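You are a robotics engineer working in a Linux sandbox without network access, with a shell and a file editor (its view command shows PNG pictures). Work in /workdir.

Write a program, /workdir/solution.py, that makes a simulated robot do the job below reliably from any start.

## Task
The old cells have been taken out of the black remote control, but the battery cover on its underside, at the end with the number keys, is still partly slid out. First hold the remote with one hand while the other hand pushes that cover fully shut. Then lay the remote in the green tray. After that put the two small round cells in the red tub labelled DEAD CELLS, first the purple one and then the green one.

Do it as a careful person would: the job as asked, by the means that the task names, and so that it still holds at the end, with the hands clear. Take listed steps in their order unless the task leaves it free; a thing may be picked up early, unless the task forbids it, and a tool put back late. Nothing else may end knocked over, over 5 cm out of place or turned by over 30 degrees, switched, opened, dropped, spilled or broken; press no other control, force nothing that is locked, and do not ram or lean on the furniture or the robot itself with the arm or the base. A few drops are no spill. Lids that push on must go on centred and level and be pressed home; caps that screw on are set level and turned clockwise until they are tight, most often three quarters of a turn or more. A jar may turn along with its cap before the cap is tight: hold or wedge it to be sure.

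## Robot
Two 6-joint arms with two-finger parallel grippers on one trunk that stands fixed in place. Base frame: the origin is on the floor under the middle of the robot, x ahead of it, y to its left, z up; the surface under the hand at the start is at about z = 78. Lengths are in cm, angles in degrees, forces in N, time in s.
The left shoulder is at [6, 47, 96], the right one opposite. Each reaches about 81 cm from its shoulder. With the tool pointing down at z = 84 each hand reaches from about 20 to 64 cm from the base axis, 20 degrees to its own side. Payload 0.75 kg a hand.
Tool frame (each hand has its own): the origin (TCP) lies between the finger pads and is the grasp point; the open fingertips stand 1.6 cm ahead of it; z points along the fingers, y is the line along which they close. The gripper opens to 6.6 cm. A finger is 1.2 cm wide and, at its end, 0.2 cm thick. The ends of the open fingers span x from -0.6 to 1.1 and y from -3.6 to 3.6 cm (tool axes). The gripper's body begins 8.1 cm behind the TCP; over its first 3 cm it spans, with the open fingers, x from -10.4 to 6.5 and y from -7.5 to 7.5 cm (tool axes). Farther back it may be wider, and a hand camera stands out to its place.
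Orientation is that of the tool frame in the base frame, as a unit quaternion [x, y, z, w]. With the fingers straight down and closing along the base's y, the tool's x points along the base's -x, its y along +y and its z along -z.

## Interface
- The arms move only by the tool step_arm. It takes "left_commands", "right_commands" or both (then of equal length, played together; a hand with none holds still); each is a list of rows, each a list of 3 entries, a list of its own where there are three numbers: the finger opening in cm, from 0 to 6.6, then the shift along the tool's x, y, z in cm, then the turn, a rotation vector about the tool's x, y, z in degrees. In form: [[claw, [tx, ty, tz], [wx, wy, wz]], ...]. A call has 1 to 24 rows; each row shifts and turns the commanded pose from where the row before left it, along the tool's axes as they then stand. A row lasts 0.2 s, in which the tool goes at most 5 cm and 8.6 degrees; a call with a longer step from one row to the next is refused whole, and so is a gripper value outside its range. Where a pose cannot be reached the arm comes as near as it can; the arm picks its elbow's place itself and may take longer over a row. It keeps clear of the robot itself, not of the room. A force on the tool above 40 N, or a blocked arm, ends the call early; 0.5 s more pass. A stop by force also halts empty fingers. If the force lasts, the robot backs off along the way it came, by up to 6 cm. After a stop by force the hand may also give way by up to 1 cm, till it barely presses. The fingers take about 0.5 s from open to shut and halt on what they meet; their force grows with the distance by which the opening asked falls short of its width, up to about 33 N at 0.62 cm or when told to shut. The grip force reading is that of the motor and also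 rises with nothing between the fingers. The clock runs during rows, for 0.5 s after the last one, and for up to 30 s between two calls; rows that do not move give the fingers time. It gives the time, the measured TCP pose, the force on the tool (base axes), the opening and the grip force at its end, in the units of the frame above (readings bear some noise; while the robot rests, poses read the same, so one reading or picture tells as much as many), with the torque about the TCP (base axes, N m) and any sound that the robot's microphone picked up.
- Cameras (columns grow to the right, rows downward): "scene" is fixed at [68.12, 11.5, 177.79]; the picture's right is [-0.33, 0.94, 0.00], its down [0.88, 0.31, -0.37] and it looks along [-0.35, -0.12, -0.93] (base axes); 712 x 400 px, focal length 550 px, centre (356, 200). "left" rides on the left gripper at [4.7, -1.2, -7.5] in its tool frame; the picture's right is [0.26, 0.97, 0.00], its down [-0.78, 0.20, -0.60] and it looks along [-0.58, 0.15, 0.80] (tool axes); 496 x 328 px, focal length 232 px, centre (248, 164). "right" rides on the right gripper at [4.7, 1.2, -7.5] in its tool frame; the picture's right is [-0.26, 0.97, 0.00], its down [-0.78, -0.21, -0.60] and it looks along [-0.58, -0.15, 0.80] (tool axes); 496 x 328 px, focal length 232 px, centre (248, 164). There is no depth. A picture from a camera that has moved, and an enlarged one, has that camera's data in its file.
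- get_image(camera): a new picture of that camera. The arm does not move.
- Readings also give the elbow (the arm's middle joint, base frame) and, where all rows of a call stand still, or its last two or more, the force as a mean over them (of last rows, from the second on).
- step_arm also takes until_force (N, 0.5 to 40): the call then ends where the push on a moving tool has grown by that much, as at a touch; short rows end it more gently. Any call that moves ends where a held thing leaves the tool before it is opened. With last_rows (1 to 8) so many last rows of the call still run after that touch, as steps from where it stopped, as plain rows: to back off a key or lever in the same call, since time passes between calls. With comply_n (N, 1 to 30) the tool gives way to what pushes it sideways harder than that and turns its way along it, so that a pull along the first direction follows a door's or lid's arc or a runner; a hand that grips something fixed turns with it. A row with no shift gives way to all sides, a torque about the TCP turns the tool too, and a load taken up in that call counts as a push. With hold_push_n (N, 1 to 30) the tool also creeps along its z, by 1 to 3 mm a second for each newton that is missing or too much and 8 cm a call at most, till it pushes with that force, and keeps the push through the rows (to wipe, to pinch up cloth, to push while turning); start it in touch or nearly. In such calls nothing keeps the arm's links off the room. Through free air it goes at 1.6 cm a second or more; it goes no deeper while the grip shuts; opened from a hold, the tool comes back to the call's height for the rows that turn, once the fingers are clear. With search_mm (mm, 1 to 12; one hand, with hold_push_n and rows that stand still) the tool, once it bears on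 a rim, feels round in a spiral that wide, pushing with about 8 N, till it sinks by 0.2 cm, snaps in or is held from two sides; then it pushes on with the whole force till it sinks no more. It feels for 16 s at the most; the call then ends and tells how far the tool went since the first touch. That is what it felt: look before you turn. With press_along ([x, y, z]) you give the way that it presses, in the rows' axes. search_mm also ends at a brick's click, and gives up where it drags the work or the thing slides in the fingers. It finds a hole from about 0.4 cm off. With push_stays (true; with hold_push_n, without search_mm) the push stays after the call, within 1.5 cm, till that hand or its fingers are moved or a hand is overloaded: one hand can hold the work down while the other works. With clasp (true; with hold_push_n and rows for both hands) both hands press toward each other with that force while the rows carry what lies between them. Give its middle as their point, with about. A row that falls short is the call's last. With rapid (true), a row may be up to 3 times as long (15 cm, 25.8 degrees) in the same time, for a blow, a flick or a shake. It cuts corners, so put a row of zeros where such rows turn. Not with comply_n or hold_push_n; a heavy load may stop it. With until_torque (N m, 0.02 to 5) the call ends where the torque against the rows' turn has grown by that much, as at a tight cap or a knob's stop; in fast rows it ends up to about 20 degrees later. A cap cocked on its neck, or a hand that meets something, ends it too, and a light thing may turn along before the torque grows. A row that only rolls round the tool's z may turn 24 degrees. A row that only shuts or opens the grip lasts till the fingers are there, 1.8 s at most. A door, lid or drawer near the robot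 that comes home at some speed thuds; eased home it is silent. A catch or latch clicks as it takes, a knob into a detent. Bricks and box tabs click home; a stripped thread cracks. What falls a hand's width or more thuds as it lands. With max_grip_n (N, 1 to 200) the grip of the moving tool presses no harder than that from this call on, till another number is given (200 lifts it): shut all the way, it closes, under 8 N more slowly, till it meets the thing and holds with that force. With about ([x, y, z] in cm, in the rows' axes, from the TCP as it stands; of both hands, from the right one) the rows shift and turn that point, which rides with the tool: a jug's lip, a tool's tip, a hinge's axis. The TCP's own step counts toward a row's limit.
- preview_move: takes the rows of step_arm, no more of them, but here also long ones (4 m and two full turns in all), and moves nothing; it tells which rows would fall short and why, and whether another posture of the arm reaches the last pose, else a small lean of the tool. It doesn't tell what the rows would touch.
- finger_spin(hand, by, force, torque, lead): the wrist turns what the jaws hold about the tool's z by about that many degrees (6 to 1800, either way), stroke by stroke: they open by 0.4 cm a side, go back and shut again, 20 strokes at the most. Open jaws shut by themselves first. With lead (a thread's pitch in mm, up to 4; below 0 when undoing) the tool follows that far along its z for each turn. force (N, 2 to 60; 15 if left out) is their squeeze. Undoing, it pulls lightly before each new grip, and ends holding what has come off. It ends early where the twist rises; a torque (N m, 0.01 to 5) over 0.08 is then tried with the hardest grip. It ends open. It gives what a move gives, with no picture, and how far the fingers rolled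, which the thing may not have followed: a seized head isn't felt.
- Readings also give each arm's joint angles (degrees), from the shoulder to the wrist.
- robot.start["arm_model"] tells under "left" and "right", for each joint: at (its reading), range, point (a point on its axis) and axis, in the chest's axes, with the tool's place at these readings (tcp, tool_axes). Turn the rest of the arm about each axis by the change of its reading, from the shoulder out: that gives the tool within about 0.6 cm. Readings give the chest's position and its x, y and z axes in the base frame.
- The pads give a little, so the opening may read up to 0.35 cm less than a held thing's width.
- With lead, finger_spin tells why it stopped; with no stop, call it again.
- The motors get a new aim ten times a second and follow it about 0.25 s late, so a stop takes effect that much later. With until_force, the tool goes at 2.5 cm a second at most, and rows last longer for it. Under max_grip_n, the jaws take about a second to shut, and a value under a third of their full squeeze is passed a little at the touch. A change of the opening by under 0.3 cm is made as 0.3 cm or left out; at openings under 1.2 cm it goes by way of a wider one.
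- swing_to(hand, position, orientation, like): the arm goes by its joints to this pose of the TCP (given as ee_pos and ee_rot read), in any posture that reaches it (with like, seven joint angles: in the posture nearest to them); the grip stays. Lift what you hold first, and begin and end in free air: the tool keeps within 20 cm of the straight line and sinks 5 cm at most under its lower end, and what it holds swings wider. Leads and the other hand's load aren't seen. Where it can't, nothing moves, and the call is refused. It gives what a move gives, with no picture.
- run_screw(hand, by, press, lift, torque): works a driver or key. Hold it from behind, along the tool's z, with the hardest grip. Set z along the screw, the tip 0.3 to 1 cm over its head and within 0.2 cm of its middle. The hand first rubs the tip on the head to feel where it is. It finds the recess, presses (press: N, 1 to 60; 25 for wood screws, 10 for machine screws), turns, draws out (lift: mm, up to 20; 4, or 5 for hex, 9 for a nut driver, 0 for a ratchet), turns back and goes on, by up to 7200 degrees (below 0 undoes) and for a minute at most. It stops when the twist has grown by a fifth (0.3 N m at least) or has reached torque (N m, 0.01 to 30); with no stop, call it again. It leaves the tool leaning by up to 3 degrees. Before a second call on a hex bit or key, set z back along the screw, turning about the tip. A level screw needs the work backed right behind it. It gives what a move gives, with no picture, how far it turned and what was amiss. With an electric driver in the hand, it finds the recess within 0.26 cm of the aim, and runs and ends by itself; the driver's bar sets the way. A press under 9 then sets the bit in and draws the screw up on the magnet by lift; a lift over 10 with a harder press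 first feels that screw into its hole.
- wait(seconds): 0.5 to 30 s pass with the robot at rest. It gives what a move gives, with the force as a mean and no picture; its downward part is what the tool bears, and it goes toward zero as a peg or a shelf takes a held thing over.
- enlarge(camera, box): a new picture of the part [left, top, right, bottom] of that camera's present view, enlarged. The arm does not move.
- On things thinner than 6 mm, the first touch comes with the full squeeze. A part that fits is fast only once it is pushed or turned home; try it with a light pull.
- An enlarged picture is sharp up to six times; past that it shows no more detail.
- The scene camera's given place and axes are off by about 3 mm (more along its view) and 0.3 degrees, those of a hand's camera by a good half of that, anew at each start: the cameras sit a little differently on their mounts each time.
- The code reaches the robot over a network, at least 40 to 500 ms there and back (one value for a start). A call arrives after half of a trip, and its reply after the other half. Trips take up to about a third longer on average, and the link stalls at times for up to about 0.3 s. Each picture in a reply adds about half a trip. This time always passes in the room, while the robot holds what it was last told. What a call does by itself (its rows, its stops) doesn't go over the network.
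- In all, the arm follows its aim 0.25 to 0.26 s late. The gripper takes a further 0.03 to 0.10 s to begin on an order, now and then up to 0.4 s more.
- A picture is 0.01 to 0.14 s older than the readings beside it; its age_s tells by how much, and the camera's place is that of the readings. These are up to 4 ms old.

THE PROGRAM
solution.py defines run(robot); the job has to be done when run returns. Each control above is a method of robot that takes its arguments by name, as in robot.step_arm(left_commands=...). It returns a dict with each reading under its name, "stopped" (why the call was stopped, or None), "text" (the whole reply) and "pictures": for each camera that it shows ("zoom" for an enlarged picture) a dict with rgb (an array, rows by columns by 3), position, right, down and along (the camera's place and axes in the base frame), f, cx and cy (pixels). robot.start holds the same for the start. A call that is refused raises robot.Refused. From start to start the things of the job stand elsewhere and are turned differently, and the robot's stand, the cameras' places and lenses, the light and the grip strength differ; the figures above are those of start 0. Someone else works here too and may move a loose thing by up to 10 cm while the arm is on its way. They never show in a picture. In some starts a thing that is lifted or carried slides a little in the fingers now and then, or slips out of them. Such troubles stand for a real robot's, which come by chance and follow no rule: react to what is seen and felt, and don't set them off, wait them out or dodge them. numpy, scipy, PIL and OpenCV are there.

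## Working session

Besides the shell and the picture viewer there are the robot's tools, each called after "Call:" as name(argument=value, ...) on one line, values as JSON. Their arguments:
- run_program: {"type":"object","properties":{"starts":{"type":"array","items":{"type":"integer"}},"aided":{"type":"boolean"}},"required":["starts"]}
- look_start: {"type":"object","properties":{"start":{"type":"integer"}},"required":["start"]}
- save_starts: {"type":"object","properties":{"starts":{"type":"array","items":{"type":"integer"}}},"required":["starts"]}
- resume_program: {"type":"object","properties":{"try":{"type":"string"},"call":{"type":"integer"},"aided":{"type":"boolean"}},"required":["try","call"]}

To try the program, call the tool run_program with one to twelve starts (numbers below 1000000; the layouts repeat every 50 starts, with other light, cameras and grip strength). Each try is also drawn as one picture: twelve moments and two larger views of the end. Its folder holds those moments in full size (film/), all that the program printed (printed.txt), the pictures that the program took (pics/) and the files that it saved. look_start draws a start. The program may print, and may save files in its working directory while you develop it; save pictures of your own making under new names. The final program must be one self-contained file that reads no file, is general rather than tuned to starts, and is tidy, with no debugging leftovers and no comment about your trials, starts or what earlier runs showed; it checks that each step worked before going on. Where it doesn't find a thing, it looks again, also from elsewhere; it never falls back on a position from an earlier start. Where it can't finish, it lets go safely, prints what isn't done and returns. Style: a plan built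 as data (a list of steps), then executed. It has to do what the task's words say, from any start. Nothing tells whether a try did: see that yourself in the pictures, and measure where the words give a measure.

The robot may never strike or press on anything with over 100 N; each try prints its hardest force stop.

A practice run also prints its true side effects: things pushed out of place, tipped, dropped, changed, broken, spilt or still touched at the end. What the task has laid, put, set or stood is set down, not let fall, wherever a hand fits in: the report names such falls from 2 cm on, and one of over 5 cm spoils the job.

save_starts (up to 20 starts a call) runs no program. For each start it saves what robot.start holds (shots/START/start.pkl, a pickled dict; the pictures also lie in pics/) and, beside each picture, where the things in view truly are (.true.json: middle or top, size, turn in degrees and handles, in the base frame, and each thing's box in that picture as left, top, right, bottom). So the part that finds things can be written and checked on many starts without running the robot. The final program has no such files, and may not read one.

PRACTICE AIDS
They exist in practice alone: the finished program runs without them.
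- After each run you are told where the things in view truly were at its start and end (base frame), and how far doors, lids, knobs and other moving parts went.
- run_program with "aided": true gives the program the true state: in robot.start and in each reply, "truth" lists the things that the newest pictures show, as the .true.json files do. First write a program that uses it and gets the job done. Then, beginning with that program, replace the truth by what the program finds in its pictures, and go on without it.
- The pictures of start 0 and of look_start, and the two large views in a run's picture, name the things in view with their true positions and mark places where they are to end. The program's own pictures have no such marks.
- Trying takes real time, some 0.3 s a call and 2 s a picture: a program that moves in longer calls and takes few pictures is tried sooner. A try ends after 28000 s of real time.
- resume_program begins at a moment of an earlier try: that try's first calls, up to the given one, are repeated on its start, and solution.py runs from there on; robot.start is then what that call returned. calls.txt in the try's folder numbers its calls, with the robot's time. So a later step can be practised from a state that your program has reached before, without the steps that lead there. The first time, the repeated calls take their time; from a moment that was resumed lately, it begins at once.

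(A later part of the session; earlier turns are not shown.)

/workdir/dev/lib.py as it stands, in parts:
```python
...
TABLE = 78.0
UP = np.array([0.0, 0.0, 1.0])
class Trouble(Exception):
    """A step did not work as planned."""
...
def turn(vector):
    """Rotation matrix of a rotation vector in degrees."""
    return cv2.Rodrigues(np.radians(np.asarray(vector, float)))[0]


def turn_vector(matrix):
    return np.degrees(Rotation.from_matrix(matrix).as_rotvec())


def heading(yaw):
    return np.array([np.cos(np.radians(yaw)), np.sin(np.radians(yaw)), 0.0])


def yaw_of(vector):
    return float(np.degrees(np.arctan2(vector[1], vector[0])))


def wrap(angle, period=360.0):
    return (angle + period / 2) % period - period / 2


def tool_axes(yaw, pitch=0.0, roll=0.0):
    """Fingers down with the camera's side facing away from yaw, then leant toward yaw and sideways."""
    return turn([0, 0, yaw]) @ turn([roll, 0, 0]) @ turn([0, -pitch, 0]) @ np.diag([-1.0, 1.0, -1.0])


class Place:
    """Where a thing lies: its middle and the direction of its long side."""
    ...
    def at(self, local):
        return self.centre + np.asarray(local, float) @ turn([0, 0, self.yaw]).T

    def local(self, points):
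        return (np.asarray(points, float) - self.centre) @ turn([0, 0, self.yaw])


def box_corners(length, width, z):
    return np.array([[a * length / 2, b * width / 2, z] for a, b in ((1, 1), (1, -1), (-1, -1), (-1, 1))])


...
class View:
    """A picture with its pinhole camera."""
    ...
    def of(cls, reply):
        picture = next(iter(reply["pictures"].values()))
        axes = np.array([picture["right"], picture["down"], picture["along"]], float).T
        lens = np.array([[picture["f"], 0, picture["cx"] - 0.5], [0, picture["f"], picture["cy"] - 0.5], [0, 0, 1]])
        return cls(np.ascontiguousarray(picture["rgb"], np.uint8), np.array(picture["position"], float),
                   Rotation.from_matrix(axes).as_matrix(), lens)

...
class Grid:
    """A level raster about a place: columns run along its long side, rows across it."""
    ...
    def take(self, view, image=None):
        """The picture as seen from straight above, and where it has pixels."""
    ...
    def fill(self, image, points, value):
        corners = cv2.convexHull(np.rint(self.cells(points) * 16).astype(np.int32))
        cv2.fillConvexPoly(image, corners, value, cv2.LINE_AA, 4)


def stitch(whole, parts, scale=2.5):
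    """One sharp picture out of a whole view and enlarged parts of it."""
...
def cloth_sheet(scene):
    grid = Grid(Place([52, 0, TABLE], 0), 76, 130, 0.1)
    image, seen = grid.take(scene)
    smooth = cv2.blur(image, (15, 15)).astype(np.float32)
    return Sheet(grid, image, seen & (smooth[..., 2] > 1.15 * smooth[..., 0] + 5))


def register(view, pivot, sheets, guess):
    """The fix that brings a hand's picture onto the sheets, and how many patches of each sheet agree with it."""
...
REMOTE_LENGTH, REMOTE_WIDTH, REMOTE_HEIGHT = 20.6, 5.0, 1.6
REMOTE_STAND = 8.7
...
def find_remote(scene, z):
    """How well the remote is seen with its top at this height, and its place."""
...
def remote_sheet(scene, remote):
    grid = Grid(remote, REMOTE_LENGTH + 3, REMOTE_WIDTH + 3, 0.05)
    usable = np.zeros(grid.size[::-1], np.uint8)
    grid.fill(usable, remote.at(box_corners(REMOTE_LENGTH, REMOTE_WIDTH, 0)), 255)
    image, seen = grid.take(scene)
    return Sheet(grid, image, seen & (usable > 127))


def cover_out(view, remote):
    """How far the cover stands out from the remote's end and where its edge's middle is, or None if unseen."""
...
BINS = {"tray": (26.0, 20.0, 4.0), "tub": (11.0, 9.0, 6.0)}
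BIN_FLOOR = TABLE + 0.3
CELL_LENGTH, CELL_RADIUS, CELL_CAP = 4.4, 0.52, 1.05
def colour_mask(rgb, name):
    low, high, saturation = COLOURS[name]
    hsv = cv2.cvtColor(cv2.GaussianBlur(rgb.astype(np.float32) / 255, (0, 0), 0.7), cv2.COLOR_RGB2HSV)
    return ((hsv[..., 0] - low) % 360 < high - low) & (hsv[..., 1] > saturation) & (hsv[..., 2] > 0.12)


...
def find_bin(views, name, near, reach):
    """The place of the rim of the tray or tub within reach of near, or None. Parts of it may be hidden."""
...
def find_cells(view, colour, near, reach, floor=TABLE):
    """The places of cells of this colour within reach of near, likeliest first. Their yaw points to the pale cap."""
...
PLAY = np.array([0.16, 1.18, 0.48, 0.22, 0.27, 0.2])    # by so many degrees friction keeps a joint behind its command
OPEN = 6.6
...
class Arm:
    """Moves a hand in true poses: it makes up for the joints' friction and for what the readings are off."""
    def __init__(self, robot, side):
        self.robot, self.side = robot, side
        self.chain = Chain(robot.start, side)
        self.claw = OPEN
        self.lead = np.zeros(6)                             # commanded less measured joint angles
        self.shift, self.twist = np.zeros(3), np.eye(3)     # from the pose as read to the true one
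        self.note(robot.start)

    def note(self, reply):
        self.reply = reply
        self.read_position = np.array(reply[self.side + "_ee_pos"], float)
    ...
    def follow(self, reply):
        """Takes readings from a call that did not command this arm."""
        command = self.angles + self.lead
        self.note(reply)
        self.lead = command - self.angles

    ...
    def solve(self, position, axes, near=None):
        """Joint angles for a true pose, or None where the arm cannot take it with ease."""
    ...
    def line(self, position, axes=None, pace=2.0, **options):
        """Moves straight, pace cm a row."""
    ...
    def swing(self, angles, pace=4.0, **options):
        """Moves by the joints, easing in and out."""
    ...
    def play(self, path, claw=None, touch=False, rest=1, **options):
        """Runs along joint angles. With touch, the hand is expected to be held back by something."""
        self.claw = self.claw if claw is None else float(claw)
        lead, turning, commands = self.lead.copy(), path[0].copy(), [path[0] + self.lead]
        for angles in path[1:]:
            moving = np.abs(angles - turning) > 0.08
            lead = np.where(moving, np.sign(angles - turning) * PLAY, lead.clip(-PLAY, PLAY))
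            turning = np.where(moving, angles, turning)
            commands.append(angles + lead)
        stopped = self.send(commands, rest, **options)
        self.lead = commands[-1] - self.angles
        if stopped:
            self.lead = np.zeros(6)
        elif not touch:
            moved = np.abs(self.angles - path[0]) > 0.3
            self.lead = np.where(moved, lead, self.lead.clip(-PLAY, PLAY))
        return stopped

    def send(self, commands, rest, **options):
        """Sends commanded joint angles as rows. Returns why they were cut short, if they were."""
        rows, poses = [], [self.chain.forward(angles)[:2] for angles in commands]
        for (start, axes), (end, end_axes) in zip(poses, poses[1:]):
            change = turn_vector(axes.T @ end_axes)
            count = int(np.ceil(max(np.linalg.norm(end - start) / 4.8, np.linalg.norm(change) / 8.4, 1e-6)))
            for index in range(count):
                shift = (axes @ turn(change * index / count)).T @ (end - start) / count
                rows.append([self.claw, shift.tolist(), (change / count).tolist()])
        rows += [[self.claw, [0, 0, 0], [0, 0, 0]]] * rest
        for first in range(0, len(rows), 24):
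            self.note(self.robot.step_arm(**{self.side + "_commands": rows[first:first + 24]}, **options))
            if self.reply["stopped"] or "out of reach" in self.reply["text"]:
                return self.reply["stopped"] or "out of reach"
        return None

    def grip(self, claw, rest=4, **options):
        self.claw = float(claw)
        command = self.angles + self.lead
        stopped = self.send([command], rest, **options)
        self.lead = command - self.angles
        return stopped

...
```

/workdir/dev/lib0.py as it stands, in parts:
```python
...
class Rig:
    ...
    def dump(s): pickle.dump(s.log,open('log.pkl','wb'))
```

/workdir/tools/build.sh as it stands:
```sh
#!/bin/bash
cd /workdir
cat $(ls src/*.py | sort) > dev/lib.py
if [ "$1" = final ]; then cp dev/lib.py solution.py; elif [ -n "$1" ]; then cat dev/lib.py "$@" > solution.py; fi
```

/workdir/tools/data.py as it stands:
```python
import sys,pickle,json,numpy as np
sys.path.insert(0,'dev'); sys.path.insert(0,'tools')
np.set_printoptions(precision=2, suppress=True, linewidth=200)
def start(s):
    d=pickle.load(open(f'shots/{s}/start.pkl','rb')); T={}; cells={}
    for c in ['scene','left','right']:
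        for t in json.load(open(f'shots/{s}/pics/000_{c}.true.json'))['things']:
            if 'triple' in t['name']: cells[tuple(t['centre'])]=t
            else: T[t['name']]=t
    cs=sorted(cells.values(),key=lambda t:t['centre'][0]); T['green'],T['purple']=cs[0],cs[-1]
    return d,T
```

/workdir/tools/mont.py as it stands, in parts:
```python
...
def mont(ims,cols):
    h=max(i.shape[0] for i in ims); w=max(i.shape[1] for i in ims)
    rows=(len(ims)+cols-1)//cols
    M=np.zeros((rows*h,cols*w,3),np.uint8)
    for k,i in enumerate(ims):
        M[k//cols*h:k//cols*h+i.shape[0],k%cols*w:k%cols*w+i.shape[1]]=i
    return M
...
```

```bash
cd /workdir; cat > src/60_job.py <<'E'


# ---------------------------------------------------------------- choosing a pose

FINGER_TIP = 1.6


def hand_points(claw):
    """Points on the outside of the fingers and of the gripper's body, in the tool's frame."""
    fingers = [[x * (0.6 + 0.27 * back), y * (claw / 2 + out * (0.2 + 0.365 * back)), FINGER_TIP - back]
               for back in np.arange(0, 7.1, 0.7) for x in (-1, 1) for y in (-1, 1) for out in (0, 1)]
    rail = [[x, y, -7.5] for x in (-2.5, 2.5) for y in np.linspace(-7.5, 7.5, 9)]
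    mounts = [[x, y, z] for x, z in ((6.5, -7), (6.5, -11), (-6, -8), (-10.4, -8)) for y in (-3.5, 0, 3.5)]
    return np.array(fingers + rail + mounts)


def easiest(arm, choices):
    """Of choices (cost, position, axes, ...) the one that costs least once the arm's effort is counted in."""
    def stretch(choice):
        return 0.25 * max(0, np.linalg.norm(choice[1] - 20 * choice[2][:, 2] - arm.chain.shoulder) - 56) ** 2

    best, least = None, np.inf
    for choice in sorted(choices, key=lambda choice: choice[0] + stretch(choice)):
        cost, position, axes = choice[:3]
        if cost + stretch(choice) >= least:
            break
        angles = arm.solve(position, axes)
        if angles is not None and arm.solve(position - 8 * axes[:, 2], axes, angles) is not None:
            cost += stretch(choice) + 0.002 * abs(angles[5] - arm.angles[5]) + 0.1 * max(0, 25 - abs(angles[4]))
            best, least = (choice, cost) if cost < least else (best, least)
    if best is None:
        raise Trouble(f"it is out of the {arm.side} hand's reach")
    return best[1:]


class Relief:
    """How high the things on the table may stand."""

    def __init__(self, job, cell):
        self.grid = Grid(Place([52, 0, TABLE], 0), 76, 130, 0.2)
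        cloth, seen = self.grid.take(job.scene, colour_mask(cv2.blur(job.scene.rgb, (9, 9)), "cloth").astype(np.uint8))
        things = cv2.morphologyEx(np.uint8(seen & (cloth == 0)), cv2.MORPH_OPEN, np.ones((3, 3), np.uint8))
        self.grid.fill(things, cell.at(box_corners(CELL_LENGTH + 2.5, 3.5, 0)), 0)
        stand = np.zeros_like(things)
        self.grid.fill(stand, job.stand.at(box_corners(REMOTE_LENGTH + 6, 16, 0)), 1)
        self.heights = things * np.float32(np.where(stand, REMOTE_STAND, 2.0))
        for name, place in job.bins.items():
            area = np.zeros_like(things)
            self.grid.fill(area, place.at(box_corners(*BINS[name][:2], 0)), 1)
            self.heights = np.maximum(self.heights, area * np.float32(BINS[name][2]))
        self.heights = cv2.dilate(self.heights, np.ones((7, 7), np.uint8))

    def under(self, points):
        col, row = np.rint(self.grid.cells(points)).astype(int).clip(0, np.array(self.grid.size) - 1).T
        return TABLE + self.heights[row, col]


def cell_grasps(cell, relief):
    """Ways to take a cell, by its sides or by its ends: (cost, position, axes, opening)."""
    ways = [(2.8, turned, 0.0015 * turned ** 2) for turned in np.arange(-30, 31, 5)]
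    ways += [(6.0, 90 + turned, 2.5 + 0.02 * turned ** 2) for turned in (-6, -3, 0, 3, 6)]
    for claw, turned, cost in ways:
        hand = hand_points(claw)
        for yaw in cell.yaw + turned + np.array([0, 180]):
            for pitch in range(0, 46, 5):
                for roll in range(-15, 16, 5):
                    axes = tool_axes(yaw, pitch, roll)
                    position = cell_pinch(cell, axes, claw)
                    points = position + hand @ axes.T
                    height = relief.under(points)
                    overlap = np.where(height > TABLE, height + 0.5 - points[:, 2], 0).clip(0).max()
                    sideways = roll * claw / 2.8
                    yield cost + 0.0004 * pitch ** 2 + 0.006 * sideways ** 2 + 2 * overlap + 0.5 * overlap ** 2, position, axes, claw


def cell_pinch(cell, axes, claw):
    """Where the TCP is when the pads lie beside the cell and the lowest fingertip is on the table."""
    tips = hand_points(claw)[:8] @ axes.T
    position = cell.centre - (FINGER_TIP - 0.45) * axes[:, 2]
    return position + axes[:, 2] * (TABLE - position[2] - tips[:, 2].min()) / axes[2, 2]


def tub_drops(tub, claw, held, side):
    """Ways to set a cell on the tub's floor: (cost, position, axes). held: its two ends in the tool's frame."""
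    hand, inside = hand_points(claw), np.array(BINS["tub"][:2]) / 2 - 0.4
    for yaw in tub.yaw + np.array([90, -90]):
        for pitch in range(0, 31, 5):
            for roll in range(-10, 11, 5):
                axes = tool_axes(yaw, pitch, roll)
                points, ends = hand @ axes.T, held @ axes.T
                points = np.vstack([points, ends - CELL_RADIUS * UP])
                height = BIN_FLOOR + 0.2 - points[:, 2].min()
                fall = height + ends[:, 2].mean() - BIN_FLOOR - CELL_RADIUS
                points = points[points[:, 2] + height < tub.centre[2] + 0.6]
                for along in np.arange(-1.5, 1.6, 0.5):
                    for across in np.arange(-2.5, 2.6, 0.5):
                        position = np.r_[tub.at([along, across, 0])[:2], height]
                        room = (inside - np.abs(tub.local(position + points)[:, :2])).min()
                        aside = tub.local(position + ends.mean(0))[0] - 1.2 * side
                        yield fall + 4 * max(0, 1.5 - room) ** 2 + 0.2 * aside ** 2 + 0.003 * roll ** 2, position, axes


# ---------------------------------------------------------------- the robot and what it knows

PARK = np.array([80, -15, 100, 0, 95, 0.0])
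CRUISE = TABLE + 16
BIN_AREAS = {"tray": ((44, 28), 28), "tub": ((42, -30), 27)}


class Job:
    def __init__(self, robot):
        self.robot = robot
        self.left, self.right = Arm(robot, "left"), Arm(robot, "right")
        self.scene = self.cloth = self.remote = self.remote_top = self.stand = self.held_ends = None
        self.bins, self.taken_at = {}, {}

    def photo(self):
        whole = View.of(self.robot.get_image(camera="scene"))
        high, wide = whole.rgb.shape[:2]
        boxes = [[int(0.32 * i * wide), int(0.32 * j * high), int((0.32 * i + 0.36) * wide), int((0.32 * j + 0.36) * high)]
                 for i in range(3) for j in range(3)]
        return stitch(whole, [View.of(self.robot.enlarge(camera="scene", box=box)) for box in boxes])

    def survey(self):
        """Takes both hands out of the way and looks at the whole table."""
        for arm in (self.right, self.left):
            self.park(arm)
        self.scene = self.photo()
        self.cloth = cloth_sheet(self.scene)
        for name, (near, reach) in BIN_AREAS.items():
            place = find_bin([self.scene], name, near, reach)
            if place is not None:
                self.bins[name] = place

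    def rise(self, arm):
        """Draws the hand back along its fingers and lifts it above everything."""
        if arm.position[2] < CRUISE - 2:
            arm.line(arm.position - min(8, CRUISE - arm.position[2]) * arm.axes[:, 2])
        if arm.position[2] < CRUISE - 2:
            arm.line(np.r_[arm.position[:2], CRUISE], pace=3)

    def park(self, arm):
        if np.abs(arm.angles - PARK).max() > 5:
            self.rise(arm)
            arm.swing(PARK)

    def approach(self, arm, position, axes, claw):
        """Comes from above to a pose."""
        self.rise(arm)
        above = arm.solve(np.r_[position[:2], max(position[2], CRUISE)], axes)
        if above is None:
            above = arm.solve(position - (CRUISE - position[2]) / -axes[2, 2] * axes[:, 2], axes)
        arm.swing(above, claw=claw)

    def let_go(self, arm):
        """Sets what a hand still holds back where it was taken, and opens it."""
        taken = self.taken_at.pop(arm.side, None)
        if taken is not None and arm.width > 0.4:
            position, axes = taken
            if np.linalg.norm(arm.position - position) > 2.5:
                self.approach(arm, position - 4 * axes[:, 2], axes, arm.claw)
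                arm.line(position - 4 * axes[:, 2], axes)
            arm.line(position, axes, pace=1, touch=True)
            arm.grip(min(OPEN, arm.width + 1.8))


# ---------------------------------------------------------------- the remote

def locate_remote(job):
    found = [find_remote(job.scene, z + REMOTE_HEIGHT) for z in (TABLE + REMOTE_STAND, BIN_FLOOR)]
    score, place = max(found, key=lambda match: match[0])
    if score < 0.4:
        raise Trouble("the remote is not to be seen")
    job.remote, job.remote_top = place, remote_sheet(job.scene, place)
    job.stand = job.stand or place


def hold_remote(job):
    left = job.left
    if "left" in job.taken_at:
        return
    locate_remote(job)
    remote = job.remote
    position, axes = easiest(left, [(0.003 * (pitch - 25) ** 2 + 0.01 * roll ** 2, remote.at([-0.4, 0, 0.15]), tool_axes(remote.yaw, pitch, roll))
                                    for pitch in range(10, 36, 5) for roll in (-4, 0, 4)])
    job.approach(left, position - 10 * axes[:, 2], axes, OPEN)
    left.look([job.cloth, job.remote_top])
    for back in (6, 3, 0):
        left.line(position - back * axes[:, 2], axes)
        if left.look([job.cloth, job.remote_top])[1][1] < 8:
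            raise Trouble("the remote is not where it was seen")
    left.grip(0, rest=6)
    job.taken_at["left"] = left.position, left.axes
    if abs(left.width - REMOTE_WIDTH) > 0.5:
        raise Trouble("the left hand did not get the remote")


def push_cover(job):
    left, right, remote = job.left, job.right, job.remote
    axes, inward = tool_axes(remote.yaw, -28), -heading(remote.yaw)
    tip, level = axes @ [0.8, 0, 0.8], remote.centre[2] + 0.05 - REMOTE_HEIGHT
    edge, out = remote.at([REMOTE_LENGTH / 2 + 2, 0, 0.05 - REMOTE_HEIGHT]), 2.0
    job.approach(right, edge - tip - 4 * inward + 9 * UP, axes, 0)
    right.look([job.cloth])
    for gap, above in ((2, 3), (1.5, 0)):
        right.line(edge - tip - gap * inward + above * UP, axes)
        seen = cover_out(right.look([job.cloth])[0], remote)
        if seen[1] is not None:
            out, edge = seen
    for attempt in range(3):
        clicked = False
        for depth in np.arange(0, out + 3 + attempt, 0.5):
            stopped = right.press(edge - tip + depth * inward, axes)
            if stopped or clicked:
                break
            clicked = right.reply.get("heard") == "click"
        right.line(right.position - 2 * inward + 0.5 * UP, axes)
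        left.follow(right.reply)
        if abs(left.width - REMOTE_WIDTH) > 0.5:
            raise Trouble("the remote slipped out of the left hand")
        out, edge = cover_out(right.look([job.cloth])[0], remote)
        if out is None:
            raise Trouble("the cover is not to be seen")
        if out < (0.2 if clicked else 0.08):
            return
        right.line(edge - tip - 1.0 * inward, axes)
    raise Trouble("the cover did not shut")


def clear_right_hand(job):
    job.park(job.right)


def hand_on_remote(job, pose):
    """The left hand's pose as if the remote still lay where it was seen, from the hand's picture."""
    left, (position, axes) = job.left, pose
    view, carry = View.of(job.robot.get_image(camera="left")), axes @ left.read_axes.T
    view = View(view.rgb, position + carry @ (view.position - left.read_position), carry @ view.axes, view.lens)
    fix, agreed = register(view, position, [job.remote_top], np.zeros(6))
    return (position + fix[:3], turn(fix[3:]) @ axes) if agreed[0] >= 12 else pose


def lay_remote(job):
    left, remote = job.left, job.remote

    def move(position, axes, **options):
        stopped = left.line(position, axes, **options)
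        if stopped or abs(left.width - REMOTE_WIDTH) > 0.5:
            raise Trouble(stopped or "the remote slipped out of the left hand")

    def in_tray(pose):
        tray = job.bins["tray"]
        goal = Place(np.r_[tray.centre[:2], BIN_FLOOR + REMOTE_HEIGHT], remote.yaw + wrap(tray.yaw - remote.yaw, 180))
        return goal.at(remote.local(pose[0])), turn([0, 0, goal.yaw - remote.yaw]) @ pose[1]

    if "tray" not in job.bins:
        raise Trouble("the tray is not to be seen")
    grasp = hand_on_remote(job, job.taken_at["left"])
    height = max(left.position[2], TABLE + BINS["tray"][2] + REMOTE_HEIGHT) + 2
    move(np.r_[left.position[:2], height], grasp[1], pace=1)
    for _ in range(4):
        position, axes = in_tray(grasp)
        move(np.r_[position[:2], height], axes, pace=1.5)
        grasp, before = hand_on_remote(job, grasp), job.bins["tray"]
        job.bins["tray"] = find_bin([View.of(job.robot.get_image(camera="scene"))], "tray", before.centre, 14) or before
        if np.linalg.norm(job.bins["tray"].centre - before.centre) < 1:
            break
    position, axes = in_tray(grasp)
    move(position + 4.5 * UP, axes, pace=1.5)
    left.look([job.cloth])
    position, axes = in_tray(hand_on_remote(job, grasp))
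    move(position + 1.2 * UP, axes, pace=1)
    move(position - 0.4 * UP, axes, pace=0.5, touch=True)
    left.grip(OPEN)
    del job.taken_at["left"]


def check_remote(job):
    job.survey()
    locate_remote(job)
    corners = job.bins["tray"].local(job.remote.at(box_corners(REMOTE_LENGTH, REMOTE_WIDTH, 0)))
    if corners[0, 2] > 0 or (np.abs(corners[:, :2]) > np.array(BINS["tray"][:2]) / 2).any():
        raise Trouble("the remote does not lie in the tray")


# ---------------------------------------------------------------- the cells

def pick_cell(job, colour):
    right = job.right
    cells = find_cells(job.scene, colour, (52, -22), 30)
    if not cells:
        raise Trouble(f"the {colour} cell is not to be seen")
    cell = cells[0]
    _, axes, claw = easiest(right, cell_grasps(cell, Relief(job, cell)))
    job.approach(right, cell_pinch(cell, axes, claw) - 8 * axes[:, 2], axes, claw)
    right.look([job.cloth])
    for back in (8, 4.5, 2):
        right.line(cell_pinch(cell, axes, claw) - back * axes[:, 2], axes)
        seen = find_cells(right.look([job.cloth])[0], colour, cell.centre, 5)
        if not seen or np.linalg.norm(seen[0].centre - cell.centre) > 1.5 or abs(wrap(seen[0].yaw - cell.yaw, 180)) > 12:
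            raise Trouble(f"the {colour} cell is not where it was seen")
        axes, cell = turn([0, 0, wrap(seen[0].yaw - cell.yaw, 180)]) @ axes, seen[0]
    right.line(cell_pinch(cell, axes, claw) - 0.1 * UP, axes, pace=0.7, touch=True)
    right.grip(0, rest=5)
    job.taken_at["right"] = right.position, right.axes
    job.held_ends = (cell.at([[CELL_LENGTH / 2, 0, 0], [-CELL_LENGTH / 2, 0, 0]]) - right.position) @ right.axes
    if not (0.6 < right.width < 1.3 or abs(right.width - CELL_LENGTH) < 0.5):
        raise Trouble(f"the right hand did not get the {colour} cell")


def put_cell(job, colour):
    right, width = job.right, job.right.width

    def move(position, axes, **options):
        stopped = right.line(position, axes, **options)
        if stopped or right.width < min(0.6, width - 0.4):
            raise Trouble(stopped or f"the {colour} cell slipped out of the right hand")

    if "tub" not in job.bins:
        raise Trouble("the tub is not to be seen")
    move(right.position - 8 * right.axes[:, 2], None, pace=1.5)
    height = TABLE + BINS["tub"][2] + 5.5
    move(np.r_[right.position[:2], height], None)
    for _ in range(4):
        before = job.bins["tub"]
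        position, axes = easiest(right, tub_drops(before, width + 0.8, job.held_ends, 1 if colour == "purple" else -1))
        right.swing(right.solve(np.r_[position[:2], height], axes), pace=3)
        right.look([job.cloth])
        move(np.r_[position[:2], height], axes)
        views = [right.look([job.cloth])[0], View.of(job.robot.get_image(camera="scene"))]
        tub = find_bin(views, "tub", before.centre, 14)
        if tub is None:
            raise Trouble("the tub is not where it was seen")
        job.bins["tub"] = tub = Place(tub.centre, before.yaw + wrap(tub.yaw - before.yaw, 180))
        if np.linalg.norm(tub.centre - before.centre) < 1 and abs(tub.yaw - before.yaw) < 8:
            break
    position, axes = tub.at(before.local(position)), turn([0, 0, tub.yaw - before.yaw]) @ axes
    move(np.r_[position[:2], height - 2], axes)
    move(position + 1.5 * UP, axes, pace=1.5)
    move(position, axes, pace=0.7, touch=True)
    right.grip(right.width + 0.9)
    del job.taken_at["right"]
    right.line(right.position + 9 * UP, pace=1.5)


def check_cell(job, colour):
    tub, view = job.bins["tub"], job.right.look([job.cloth])[0]
    job.survey()
    for view in (view, job.scene):
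        for cell in find_cells(view, colour, tub.centre, 8, BIN_FLOOR):
            if (np.abs(tub.local(cell.centre)[:2]) < np.array(BINS["tub"][:2]) / 2).all():
                return
    if find_cells(job.scene, colour, (52, -22), 30):
        raise Trouble(f"the {colour} cell is not in the tub")
E
cat > src/70_plan.py <<'E'


# ---------------------------------------------------------------- the plan

TRIES = 4
PLAN = [
    ("shut the battery cover", [(hold_remote,), (push_cover,), (clear_right_hand,)]),
    ("lay the remote in the green tray", [(hold_remote,), (lay_remote,), (check_remote,)]),
    ("put the purple cell in the tub", [(pick_cell, "purple"), (put_cell, "purple"), (check_cell, "purple")]),
    ("put the green cell in the tub", [(pick_cell, "green"), (put_cell, "green"), (check_cell, "green")]),
]


def start_afresh(job):
    job.park(job.right) if "right" not in job.taken_at else None
    for arm in (job.right, job.left):
        job.let_go(arm)
    job.survey()


def run(robot):
    job = Job(robot)
    job.survey()
    for index, (name, actions) in enumerate(PLAN):
        for _ in range(TRIES):
            try:
                for action, *arguments in actions:
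                    action(job, *arguments)
                break
            except (Trouble, robot.Refused) as trouble:
                print(f"While trying to {name}: {trouble}")
                start_afresh(job)
        else:
            print("Not done: " + "; ".join(name for name, _ in PLAN[index:]))
            return
    print("All done.")
E
python - <<'E'
import re
s=open('/workdir/src/50_arm.py').read()
s=s.replace('''    def send(self, commands''','''    def press(self, position, axes):
        """Takes the command one step on toward a pose, whatever holds the hand back."""
        angles, command = self.solve(position, axes, self.angles), self.angles + self.lead
        if angles is None:
            raise Trouble(f"the {self.side} hand cannot reach there")
        aim = angles + np.sign(angles - self.aim) * PLAY
        stopped = self.send([command, aim], 1)
        self.aim, self.lead = angles, (np.zeros(6) if stopped else aim - self.angles)
        return stopped

    def send(self, commands''')
s=s.replace('''        stopped = self.send(commands, rest, **options)
        self.lead = commands[-1] - self.angles
''','''        stopped = self.send(commands, rest, **options)
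        self.aim, self.lead = path[-1], commands[-1] - self.angles
''')
s=s.replace('''        self.note(robot.start)

''','''        self.note(robot.start)
        self.aim = self.angles

''')
open('/workdir/src/50_arm.py','w').write(s)
E
cat > dev/spy.py <<'E'


import pickle, traceback, time, sys
np.set_printoptions(precision=2, suppress=True, linewidth=220)
class Spy:
    def __init__(s,robot): s.r=robot; s.start=robot.start; s.log=[]; s.Refused=robot.Refused; s.notes=[]
    def __getattr__(s,n):
        def f(**kw):
            r=getattr(s.r,n)(**kw)
            rr=dict(r); 
            if 'pictures' in rr: rr['pictures']={k:{**v,'rgb':cv2.imencode('.png',np.ascontiguousarray(v['rgb']))[1]} for k,v in r['pictures'].items()}
            s.log.append((n,kw,rr))
            if n=='step_arm':
                side='left' if 'left_commands' in kw else 'right'
                say('step',side[0],len(kw[side+'_commands']),'t',r['t'],r[side+'_ee_pos'],'w',r[side+'_width'],'F',r[side+'_contact_force'],r['stopped'] or '',r.get('heard',''),'REACH' if 'out of reach' in r['text'] else '')
            tr=r.get('truth')
            if tr:
                for t in tr:
                    if t['name'] in ('remote control','ready tray','dead cell tub','triple-a cell','remote battery cover'):
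                        v=(t['name'],str(t.get('now')) if 'cover' in t['name'] else str((t.get('centre',t.get('top')),t.get('yaw'),t.get('tilt'))))
                        if v not in SEEN: SEEN.add(v); say('   TRUTH',*v)
            return r
        return f
SEEN=set(); LOG=open('log.txt','w'); SPY=[None]
def say(*a): print('[%d]'%len(SPY[0].log),*a,file=LOG,flush=True)
def fmt(x):
    if isinstance(x,Place): return 'P(%s %.1f)'%(x.centre,x.yaw)
    if isinstance(x,View): return 'view'
    if isinstance(x,np.ndarray) and x.shape==(3,3): return 'ax(z=%s yaw %.0f)'%(x[:,2],yaw_of(x[:,1])-90)
    if isinstance(x,(list,tuple)): return '('+', '.join(fmt(y) for y in x)+')'
    if isinstance(x,(float,np.floating)): return '%.2f'%x
    return str(x)
def traced(f,name):
    def g(*a,**k):
        t=time.process_time(); r=f(*a,**k); say(name,*[x for x in a if isinstance(x,str)],'->',fmt(r),'(%.1fs)'%(time.process_time()-t)); return r
    return g
for _n in ('find_remote','cover_out','find_bin','find_cells','easiest','hand_on_remote'):
    if _n in globals(): globals()[_n]=traced(globals()[_n],_n)
_look=Arm.look
def look(self,*a,**k):
    r=_look(self,*a,**k); say('look',self.side[0],r[1],'pos',self.position,'shift',self.shift,'twist',turn_vector(self.twist)); SPY[0].notes.append((len(SPY[0].log),self.side,r[0].position,r[0].axes,self.position,self.axes)); return r
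Arm.look=look
_print=print
def print(*a,**k):
    if 'file' not in k: say('PRINT',*a)
    _print(*a,**k)
_run=run
def run(robot):
    SPY[0]=robot=Spy(robot)
    try: _run(robot)
    except Exception: _print(traceback.format_exc()[-900:]); say(traceback.format_exc())
    pickle.dump((robot.log,robot.notes,{k:v for k,v in robot.start.items() if k!='pictures'}),open('log.pkl','wb'))
E
tools/build.sh dev/spy.py; cat > /tmp/a.py <<'E'
import sys,time; sys.path.insert(0,'tools')
from data import *
from lib import *
class R: pass
for s in range(0,40):
    d,T=start(s); r=R(); r.start=d; job=Job(r); job.right.angles=PARK
    job.scene=stitch(View.of({'pictures':{'s':d['pictures']['scene']}}),[])
    c=T['remote control']['centre']; job.stand=Place(c,270)
    t=T['dead cell tub']; job.bins['tub']=Place(np.r_[t['centre'][:2],84],t['yaw'])
    out=[]
    for n in ('purple','green'):
        cell=Place(T[n]['centre'],T[n]['yaw']); t0=time.time()
        ch=list(cell_grasps(cell,Relief(job,cell)))
        p,ax,claw=easiest(job.right,ch); cost=[c[0] for c in ch if c[2] is ax][0]; t1=time.time()
        yaw=yaw_of(ax[:,1])-90; loc=turn([0,0,-yaw])@ax
        held=(cell.at([[2.2,0,0],[-2.2,0,0]])-p)@ax
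        ch=list(tub_drops(job.bins['tub'],1.8 if claw<4 else 5.2,held,1)); p2,ax2=easiest(job.right,ch); c2=[c[0] for c in ch if c[1] is p2][0]
        out.append('%s claw %.1f mis %3.0f pitch %2.0f roll %3.0f w %.1f cost %.1f | tub cost %.1f tilt %2.0f'%(n[0],claw,wrap(yaw-cell.yaw,90),np.degrees(np.arcsin(loc[0,2])),np.degrees(np.arcsin(ax[2,1])),np.linalg.norm(p-20*ax[:,2]-job.right.chain.shoulder),cost,c2,np.degrees(np.arccos(-ax2[2,2]))))
    print(s,'  ||  '.join(out))
print(t1-t0,time.time()-t1)
E
python /tmp/a.py
```

```text
0 p claw 2.8 mis -25 pitch 25 roll -10 w 54.9 cost 5.9 | tub cost 0.6 tilt 11  ||  g claw 2.8 mis  -5 pitch 30 roll  15 w 50.6 cost 3.4 | tub cost 1.0 tilt 15
1 p claw 6.0 mis   0 pitch 35 roll -10 w 56.3 cost 9.5 | tub cost 3.0 tilt  0  ||  g claw 2.8 mis  10 pitch 20 roll -10 w 56.6 cost 6.8 | tub cost 0.9 tilt 10
2 p claw 2.8 mis  25 pitch 35 roll   5 w 57.4 cost 6.1 | tub cost 1.0 tilt 11  ||  g claw 2.8 mis   0 pitch -0 roll  -5 w 53.4 cost 0.3 | tub cost 0.3 tilt  0
3 p claw 2.8 mis -20 pitch 20 roll  10 w 56.7 cost 3.5 | tub cost 0.8 tilt 10  ||  g claw 2.8 mis  30 pitch -0 roll -10 w 41.5 cost 2.1 | tub cost 0.3 tilt  5
4 p claw 2.8 mis  15 pitch 25 roll   0 w 52.5 cost 6.4 | tub cost 0.9 tilt 11  ||  g claw 2.8 mis   0 pitch  5 roll   0 w 46.6 cost 0.0 | tub cost 0.3 tilt  5
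5 p claw 6.0 mis   6 pitch 45 roll  -5 w 55.7 cost 6.2 | tub cost 4.4 tilt  5  ||  g claw 2.8 mis  30 pitch 40 roll  15 w 42.4 cost 4.4 | tub cost 0.9 tilt 15
6 p claw 2.8 mis  25 pitch 30 roll  -5 w 56.9 cost 2.9 | tub cost 1.1 tilt 10  ||  g claw 2.8 mis -25 pitch -0 roll  -5 w 46.0 cost 1.2 | tub cost 0.4 tilt  0
7 p claw 2.8 mis   0 pitch 15 roll   0 w 54.8 cost 8.2 | tub cost 0.6 tilt 10  ||  g claw 2.8 mis -15 pitch 30 roll   0 w 44.4 cost 6.7 | tub cost 1.0 tilt 11
8 p claw 6.0 mis  -0 pitch 30 roll   0 w 58.4 cost 5.3 | tub cost 6.1 tilt  5  ||  g claw 2.8 mis -25 pitch 30 roll -15 w 56.4 cost 5.4 | tub cost 0.8 tilt 10
9 p claw 6.0 mis   0 pitch 30 roll   0 w 55.7 cost 2.9 | tub cost 6.1 tilt  5  ||  g claw 2.8 mis  25 pitch 25 roll  10 w 45.4 cost 1.8 | tub cost 0.7 tilt 10
10 p claw 2.8 mis  -5 pitch 15 roll  -5 w 56.2 cost 5.9 | tub cost 0.6 tilt 10  ||  g claw 2.8 mis -30 pitch 35 roll -10 w 52.1 cost 2.5 | tub cost 0.9 tilt 10
11 p claw 2.8 mis -30 pitch 25 roll  -5 w 56.7 cost 2.3 | tub cost 0.7 tilt 10  ||  g claw 2.8 mis   0 pitch 20 roll -10 w 50.1 cost 0.8 | tub cost 0.8 tilt 11
12 p claw 2.8 mis -30 pitch 45 roll  10 w 57.3 cost 8.7 | tub cost 1.3 tilt 16  ||  g claw 2.8 mis  10 pitch 25 roll -10 w 39.6 cost 7.0 | tub cost 0.9 tilt 10
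13 p claw 2.8 mis  20 pitch 25 roll  10 w 57.1 cost 7.4 | tub cost 0.7 tilt 10  ||  g claw 2.8 mis  10 pitch 20 roll  15 w 56.8 cost 5.2 | tub cost 0.7 tilt 10
14 p claw 2.8 mis -25 pitch 40 roll   5 w 56.6 cost 7.0 | tub cost 1.1 tilt 16  ||  g claw 2.8 mis   5 pitch  0 roll   5 w 48.1 cost 0.2 | tub cost 0.3 tilt  0
15 p claw 2.8 mis -20 pitch 25 roll -10 w 56.8 cost 5.6 | tub cost 0.7 tilt 10  ||  g claw 2.8 mis   5 pitch 15 roll   0 w 52.1 cost 0.2 | tub cost 0.6 tilt 10
16 p claw 2.8 mis  -0 pitch 35 roll  15 w 58.9 cost 3.4 | tub cost 1.1 tilt 16  ||  g claw 2.8 mis   0 pitch 15 roll   5 w 39.6 cost 7.2 | tub cost 0.6 tilt 10
17 p claw 2.8 mis -30 pitch 35 roll -15 w 58.4 cost 6.8 | tub cost 0.8 tilt 10  ||  g claw 2.8 mis -25 pitch 40 roll -15 w 55.6 cost 5.2 | tub cost 1.0 tilt 15
18 p claw 2.8 mis -30 pitch 30 roll -10 w 55.2 cost 2.3 | tub cost 0.7 tilt 11  ||  g claw 2.8 mis -30 pitch 35 roll -15 w 40.7 cost 5.9 | tub cost 0.7 tilt 11
19 p claw 6.0 mis  -3 pitch 30 roll   5 w 56.1 cost 3.7 | tub cost 4.5 tilt  0  ||  g claw 2.8 mis  20 pitch 25 roll  15 w 52.2 cost 5.4 | tub cost 0.6 tilt 10
20 p claw 6.0 mis  -6 pitch 25 roll   5 w 55.7 cost 10.1 | tub cost 4.5 tilt  0  ||  g claw 2.8 mis -15 pitch 15 roll   5 w 44.2 cost 7.6 | tub cost 0.6 tilt  7
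21 p claw 2.8 mis  10 pitch 40 roll -15 w 54.8 cost 7.1 | tub cost 1.2 tilt 15  ||  g claw 2.8 mis -30 pitch  5 roll   5 w 54.9 cost 1.5 | tub cost 0.4 tilt 11
22 p claw 2.8 mis  10 pitch 30 roll -10 w 56.3 cost 7.3 | tub cost 1.1 tilt 10  ||  g claw 2.8 mis  10 pitch  0 roll   0 w 47.5 cost 0.1 | tub cost 0.3 tilt  0
23 p claw 2.8 mis -10 pitch 40 roll  15 w 56.3 cost 7.1 | tub cost 1.2 tilt 15  ||  g claw 2.8 mis   0 pitch  0 roll   0 w 46.7 cost 8.1 | tub cost 0.3 tilt  0
24 p claw 2.8 mis  30 pitch 35 roll -10 w 56.3 cost 8.4 | tub cost 1.0 tilt 16  ||  g claw 2.8 mis   0 pitch 20 roll -10 w 49.3 cost 0.8 | tub cost 0.8 tilt 11
25 p claw 2.8 mis  -5 pitch 45 roll  -5 w 57.6 cost 2.1 | tub cost 1.4 tilt 16  ||  g claw 2.8 mis  -5 pitch 10 roll   0 w 49.0 cost 0.1 | tub cost 0.5 tilt  5
26 p claw 2.8 mis   5 pitch 45 roll   5 w 56.5 cost 5.7 | tub cost 1.4 tilt 16  ||  g claw 6.0 mis   0 pitch  0 roll   0 w 49.8 cost 2.5 | tub cost 6.7 tilt  0
27 p claw 6.0 mis   3 pitch 45 roll -10 w 56.0 cost 11.0 | tub cost 2.8 tilt  0  ||  g claw 2.8 mis  -5 pitch 15 roll   0 w 55.5 cost 0.1 | tub cost 0.6 tilt 10
28 p claw 2.8 mis -25 pitch 35 roll  10 w 57.2 cost 3.3 | tub cost 1.1 tilt 16  ||  g claw 2.8 mis  -5 pitch  5 roll   0 w 49.4 cost 0.0 | tub cost 0.3 tilt  5
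29 p claw 2.8 mis -20 pitch 35 roll -10 w 55.6 cost 7.0 | tub cost 1.1 tilt 10  ||  g claw 2.8 mis -15 pitch 20 roll   0 w 51.7 cost 0.5 | tub cost 0.8 tilt 10
30 p claw 2.8 mis -30 pitch 40 roll  10 w 56.0 cost 7.6 | tub cost 1.2 tilt 16  ||  g claw 2.8 mis  30 pitch 25 roll -15 w 54.5 cost 4.4 | tub cost 1.0 tilt 11
31 p claw 2.8 mis -20 pitch 35 roll  -5 w 56.4 cost 1.9 | tub cost 1.1 tilt 10  ||  g claw 2.8 mis  25 pitch  0 roll   0 w 54.2 cost 6.2 | tub cost 0.3 tilt  0
32 p claw 2.8 mis  25 pitch 35 roll -10 w 55.8 cost 7.9 | tub cost 1.1 tilt 16  ||  g claw 2.8 mis  10 pitch 25 roll -10 w 42.8 cost 7.0 | tub cost 0.9 tilt 10
33 p claw 2.8 mis -30 pitch 35 roll -15 w 58.9 cost 3.6 | tub cost 0.7 tilt 11  ||  g claw 6.0 mis  -3 pitch  5 roll   5 w 49.6 cost 3.4 | tub cost 4.6 tilt  0
34 p claw 2.8 mis  30 pitch 45 roll  -5 w 55.9 cost 7.8 | tub cost 1.2 tilt 16  ||  g claw 2.8 mis -20 pitch 45 roll -15 w 47.3 cost 4.8 | tub cost 1.1 tilt 16
35 p claw 2.8 mis -10 pitch 25 roll   5 w 56.5 cost 0.6 | tub cost 0.9 tilt 10  ||  g claw 2.8 mis  -5 pitch 15 roll  10 w 43.0 cost 1.1 | tub cost 0.6 tilt 10
36 p claw 2.8 mis  30 pitch 35 roll  10 w 56.7 cost 2.4 | tub cost 0.8 tilt 11  ||  g claw 6.0 mis  -6 pitch 40 roll  -5 w 40.0 cost 4.9 | tub cost 4.7 tilt 10
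37 p claw 2.8 mis  10 pitch 30 roll   0 w 57.9 cost 1.5 | tub cost 1.0 tilt 10  ||  g claw 6.0 mis   3 pitch 30 roll   0 w 43.5 cost 3.0 | tub cost 6.2 tilt  5
38 p claw 2.8 mis  25 pitch 30 roll  10 w 57.6 cost 2.3 | tub cost 0.8 tilt 11  ||  g claw 2.8 mis -15 pitch 15 roll  -5 w 56.3 cost 0.6 | tub cost 0.6 tilt 10
39 p claw 6.0 mis  -0 pitch 25 roll   0 w 55.4 cost 2.8 | tub cost 6.1 tilt  5  ||  g claw 2.8 mis  15 pitch 15 roll  10 w 41.7 cost 1.3 | tub cost 0.5 tilt  7
0.5311899185180664 0.3275887966156006
```

```bash
cd /workdir; cat > /tmp/b.py <<'E'
import sys,time; sys.path.insert(0,'tools')
from data import *
from lib import *
from mont import mont
class R: pass
ims=[]
for s in (0,4,7,23):
    d,T=start(s); r=R(); r.start=d; job=Job(r); job.right.angles=PARK
    job.scene=stitch(View.of({'pictures':{'s':d['pictures']['scene']}}),[])
    c=T['remote control']['centre']; job.stand=Place(c,270)
    t=T['dead cell tub']; job.bins['tub']=Place(np.r_[t['centre'][:2],84],t['yaw'])
    cell=Place(T['purple']['centre'],T['purple']['yaw'])
    rl=Relief(job,cell); im=rl.grid.take(job.scene)[0]
    o=im.copy(); o[rl.heights>0]=o[rl.heights>0]*0.5+np.array([120,120,0])
    ims+= [cv2.resize(x[90:330,100:320],None,fx=1.6,fy=1.6) for x in (im,o)]
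cv2.imwrite('view/a.png',mont(ims,4)[...,::-1])
E
cat tools/mont.py; python /tmp/b.py
```

```text
import pickle,sys,cv2
import numpy as np
def mont(ims,cols):
    h=max(i.shape[0] for i in ims); w=max(i.shape[1] for i in ims)
    rows=(len(ims)+cols-1)//cols
    M=np.zeros((rows*h,cols*w,3),np.uint8)
    for k,i in enumerate(ims):
        M[k//cols*h:k//cols*h+i.shape[0],k%cols*w:k%cols*w+i.shape[1]]=i
    return M
if __name__=='__main__':
    for b in range(0,40,8):
        ims=[]
        for s in range(b,b+8):
            d=pickle.load(open(f'shots/{s}/start.pkl','rb'))
            im=d['pictures']['scene']['rgb'][:,:,::-1].copy()
            cv2.putText(im,str(s),(5,25),0,0.9,(0,255,255),2)
            ims.append(im)
        cv2.imwrite(f'view/scene_{b}.png',mont(ims,2))
```

View /workdir/view/a.png

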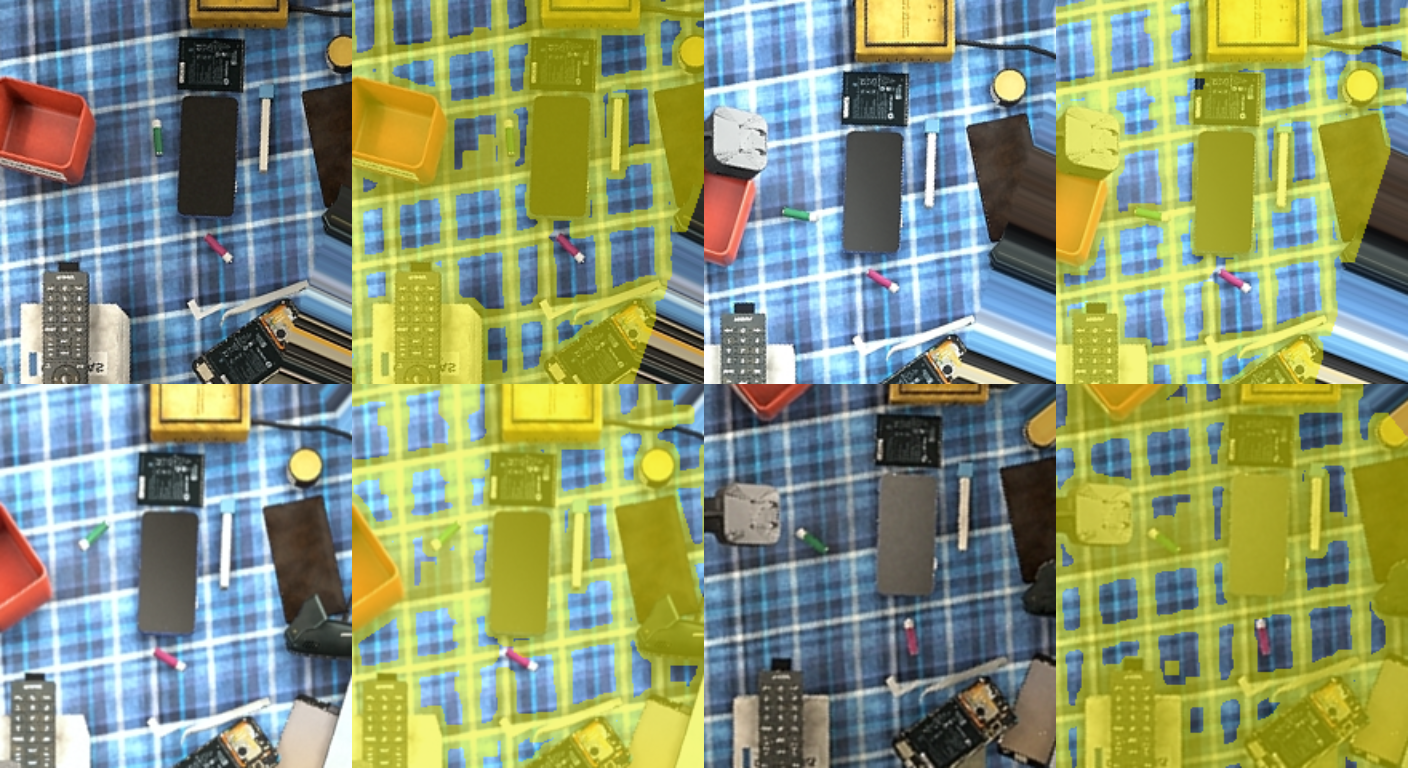

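```bash
cd /workdir; python - <<'E'
s=open('src/60_job.py').read()
s=s.replace('''        cloth, seen = self.grid.take(job.scene, colour_mask(cv2.blur(job.scene.rgb, (9, 9)), "cloth").astype(np.uint8))
        things = cv2.morphologyEx(np.uint8(seen & (cloth == 0)), cv2.MORPH_OPEN, np.ones((3, 3), np.uint8))
''','''        image, seen = self.grid.take(job.scene)
        level = np.log(cv2.GaussianBlur(image.astype(np.float32), (0, 0), 1.5) + 20)
        blueness = level[..., 2] - level[..., 0]
        things = np.uint8(seen & (blueness < np.percentile(blueness[seen], 85) - 0.55))
        things = cv2.morphologyEx(things, cv2.MORPH_OPEN, np.ones((5, 5), np.uint8))
''')
open('src/60_job.py','w').write(s)
E
tools/build.sh; cat > /tmp/c.py <<'E'
import sys,time; sys.path.insert(0,'tools')
from data import *
from lib import *
for s in range(0,40):
    d,T=start(s); sc=stitch(View.of({'pictures':{'s':d['pictures']['scene']}}),[])
    c=T['remote control']['centre']; o=np.array([c[0]-44.5,c[1]+0.5,0])
    def B(p,l,w):
        im,seen=Grid(Place(np.array(p)+o,0),l,w,0.2).take(sc); lv=np.log(cv2.GaussianBlur(im.astype(np.float32),(0,0),1.5)+20); return lv[...,2]-lv[...,0]
    im,seen=Grid(Place([52,0,78],0),76,130,0.2).take(sc); lv=np.log(cv2.GaussianBlur(im.astype(np.float32),(0,0),1.5)+20); b=(lv[...,2]-lv[...,0])[seen]
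    print(s,np.percentile(b,[5,15,50,85]),'phone',np.percentile(B([60,-27,78],4,10),[5,50,95]),'cloth',np.percentile(B([56,-9,78],5,8),[1,5,15,50]))
E
python /tmp/c.py
```

```text
0 [-0.37 -0.25  0.05  0.47] phone [-0.19 -0.17 -0.15] cloth [-0.03  0.09  0.19  0.4 ]
1 [-0.66 -0.23  0.01  0.45] phone [-0.07 -0.05 -0.03] cloth [0.01 0.14 0.24 0.43]
2 [-0.74 -0.22  0.12  0.5 ] phone [-0.11 -0.1  -0.09] cloth [0.   0.06 0.21 0.41]
3 [-0.77 -0.17  0.11  0.46] phone [-0.07 -0.05 -0.04] cloth [-0.02  0.04  0.18  0.41]
4 [-0.26 -0.03  0.16  0.52] phone [-0.02 -0.01 -0.  ] cloth [0.03 0.09 0.18 0.37]
5 [-0.89 -0.22  0.12  0.45] phone [-0.18 -0.17 -0.16] cloth [-0.07 -0.03  0.15  0.37]
6 [-0.71 -0.11  0.16  0.52] phone [-0.07 -0.06 -0.06] cloth [0.   0.08 0.21 0.45]
7 [-0.36 -0.15  0.11  0.45] phone [-0.11 -0.1  -0.1 ] cloth [0.03 0.07 0.13 0.32]
8 [-0.21 -0.09  0.12  0.56] phone [-0.    0.    0.01] cloth [0.12 0.22 0.34 0.55]
9 [-0.53 -0.21  0.08  0.47] phone [-0.07 -0.07 -0.06] cloth [-0.06  0.03  0.16  0.38]
10 [-0.87 -0.18  0.12  0.46] phone [-0.13 -0.1  -0.07] cloth [-0.04  0.03  0.17  0.4 ]
11 [-0.86 -0.2   0.07  0.44] phone [-0.14 -0.13 -0.13] cloth [-0.02  0.08  0.17  0.36]
12 [-0.44 -0.29 -0.02  0.4 ] phone [-0.22 -0.21 -0.2 ] cloth [-0.1  -0.    0.11  0.32]
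13 [-0.35 -0.22  0.11  0.52] phone [-0.13 -0.11 -0.09] cloth [-0.    0.08  0.2   0.44]
14 [-0.95 -0.29 -0.02  0.35] phone [-0.19 -0.17 -0.16] cloth [-0.13 -0.01  0.09  0.28]
15 [-0.91 -0.22  0.06  0.42] phone [-0.15 -0.14 -0.13] cloth [-0.09 -0.01  0.12  0.34]
16 [-0.78 -0.2   0.06  0.42] phone [-0.18 -0.17 -0.15] cloth [-0.05  0.01  0.16  0.38]
17 [-0.72 -0.27  0.03  0.4 ] phone [-0.16 -0.15 -0.14] cloth [-0.01  0.05  0.13  0.35]
18 [-0.82 -0.2   0.13  0.44] phone [-0.16 -0.14 -0.12] cloth [-0.02  0.02  0.16  0.39]
19 [-0.84 -0.19  0.11  0.45] phone [-0.17 -0.15 -0.14] cloth [-0.03  0.08  0.19  0.39]
20 [-0.57 -0.26 -0.02  0.4 ] phone [-0.19 -0.18 -0.17] cloth [-0.1  -0.04  0.11  0.31]
21 [-0.82 -0.23  0.03  0.44] phone [-0.15 -0.12 -0.11] cloth [-0.06  0.04  0.15  0.35]
22 [-0.87 -0.22  0.14  0.51] phone [-0.07 -0.07 -0.06] cloth [-0.01  0.05  0.18  0.41]
23 [-0.83 -0.29  0.01  0.39] phone [-0.16 -0.15 -0.15] cloth [-0.11 -0.05  0.11  0.33]
24 [-0.38 -0.25  0.1   0.45] phone [-0.17 -0.16 -0.16] cloth [-0.08  0.01  0.13  0.36]
25 [-0.29 -0.22  0.04  0.48] phone [-0.05 -0.05 -0.04] cloth [0.   0.06 0.2  0.42]
26 [-0.48 -0.16  0.17  0.49] phone [-0.1  -0.09 -0.09] cloth [-0.02  0.06  0.18  0.39]
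27 [-0.71 -0.19  0.1   0.51] phone [-0.1  -0.08 -0.07] cloth [0.03 0.13 0.24 0.44]
28 [-0.79 -0.12  0.21  0.54] phone [-0.02  0.02  0.05] cloth [0.03 0.09 0.24 0.47]
29 [-0.67 -0.16  0.14  0.53] phone [-0.09 -0.08 -0.06] cloth [0.02 0.09 0.23 0.46]
30 [-0.31 -0.11  0.18  0.51] phone [-0.09 -0.06 -0.04] cloth [0.06 0.14 0.22 0.4 ]
31 [-0.78 -0.19  0.13  0.53] phone [-0.03 -0.02 -0.01] cloth [0.02 0.08 0.21 0.46]
32 [-0.42 -0.27 -0.02  0.41] phone [-0.18 -0.16 -0.15] cloth [-0.08 -0.03  0.13  0.36]
33 [-0.7  -0.25  0.01  0.4 ] phone [-0.17 -0.17 -0.16] cloth [-0.06  0.04  0.15  0.36]
34 [-0.73 -0.2   0.08  0.46] phone [-0.14 -0.11 -0.07] cloth [0.05 0.18 0.28 0.46]
35 [-0.8  -0.15  0.14  0.5 ] phone [-0.12 -0.11 -0.09] cloth [0.   0.04 0.19 0.43]
36 [-0.8  -0.11  0.22  0.59] phone [-0.01 -0.01 -0.01] cloth [0.08 0.22 0.32 0.52]
37 [-0.76 -0.13  0.15  0.48] phone [-0.13 -0.11 -0.09] cloth [-0.    0.09  0.18  0.4 ]
38 [-0.34 -0.11  0.2   0.51] phone [-0.06 -0.06 -0.05] cloth [0.04 0.1  0.21 0.43]
39 [-0.81 -0.08  0.19  0.53] phone [-0.08 -0.06 -0.04] cloth [0.03 0.11 0.23 0.46]
```

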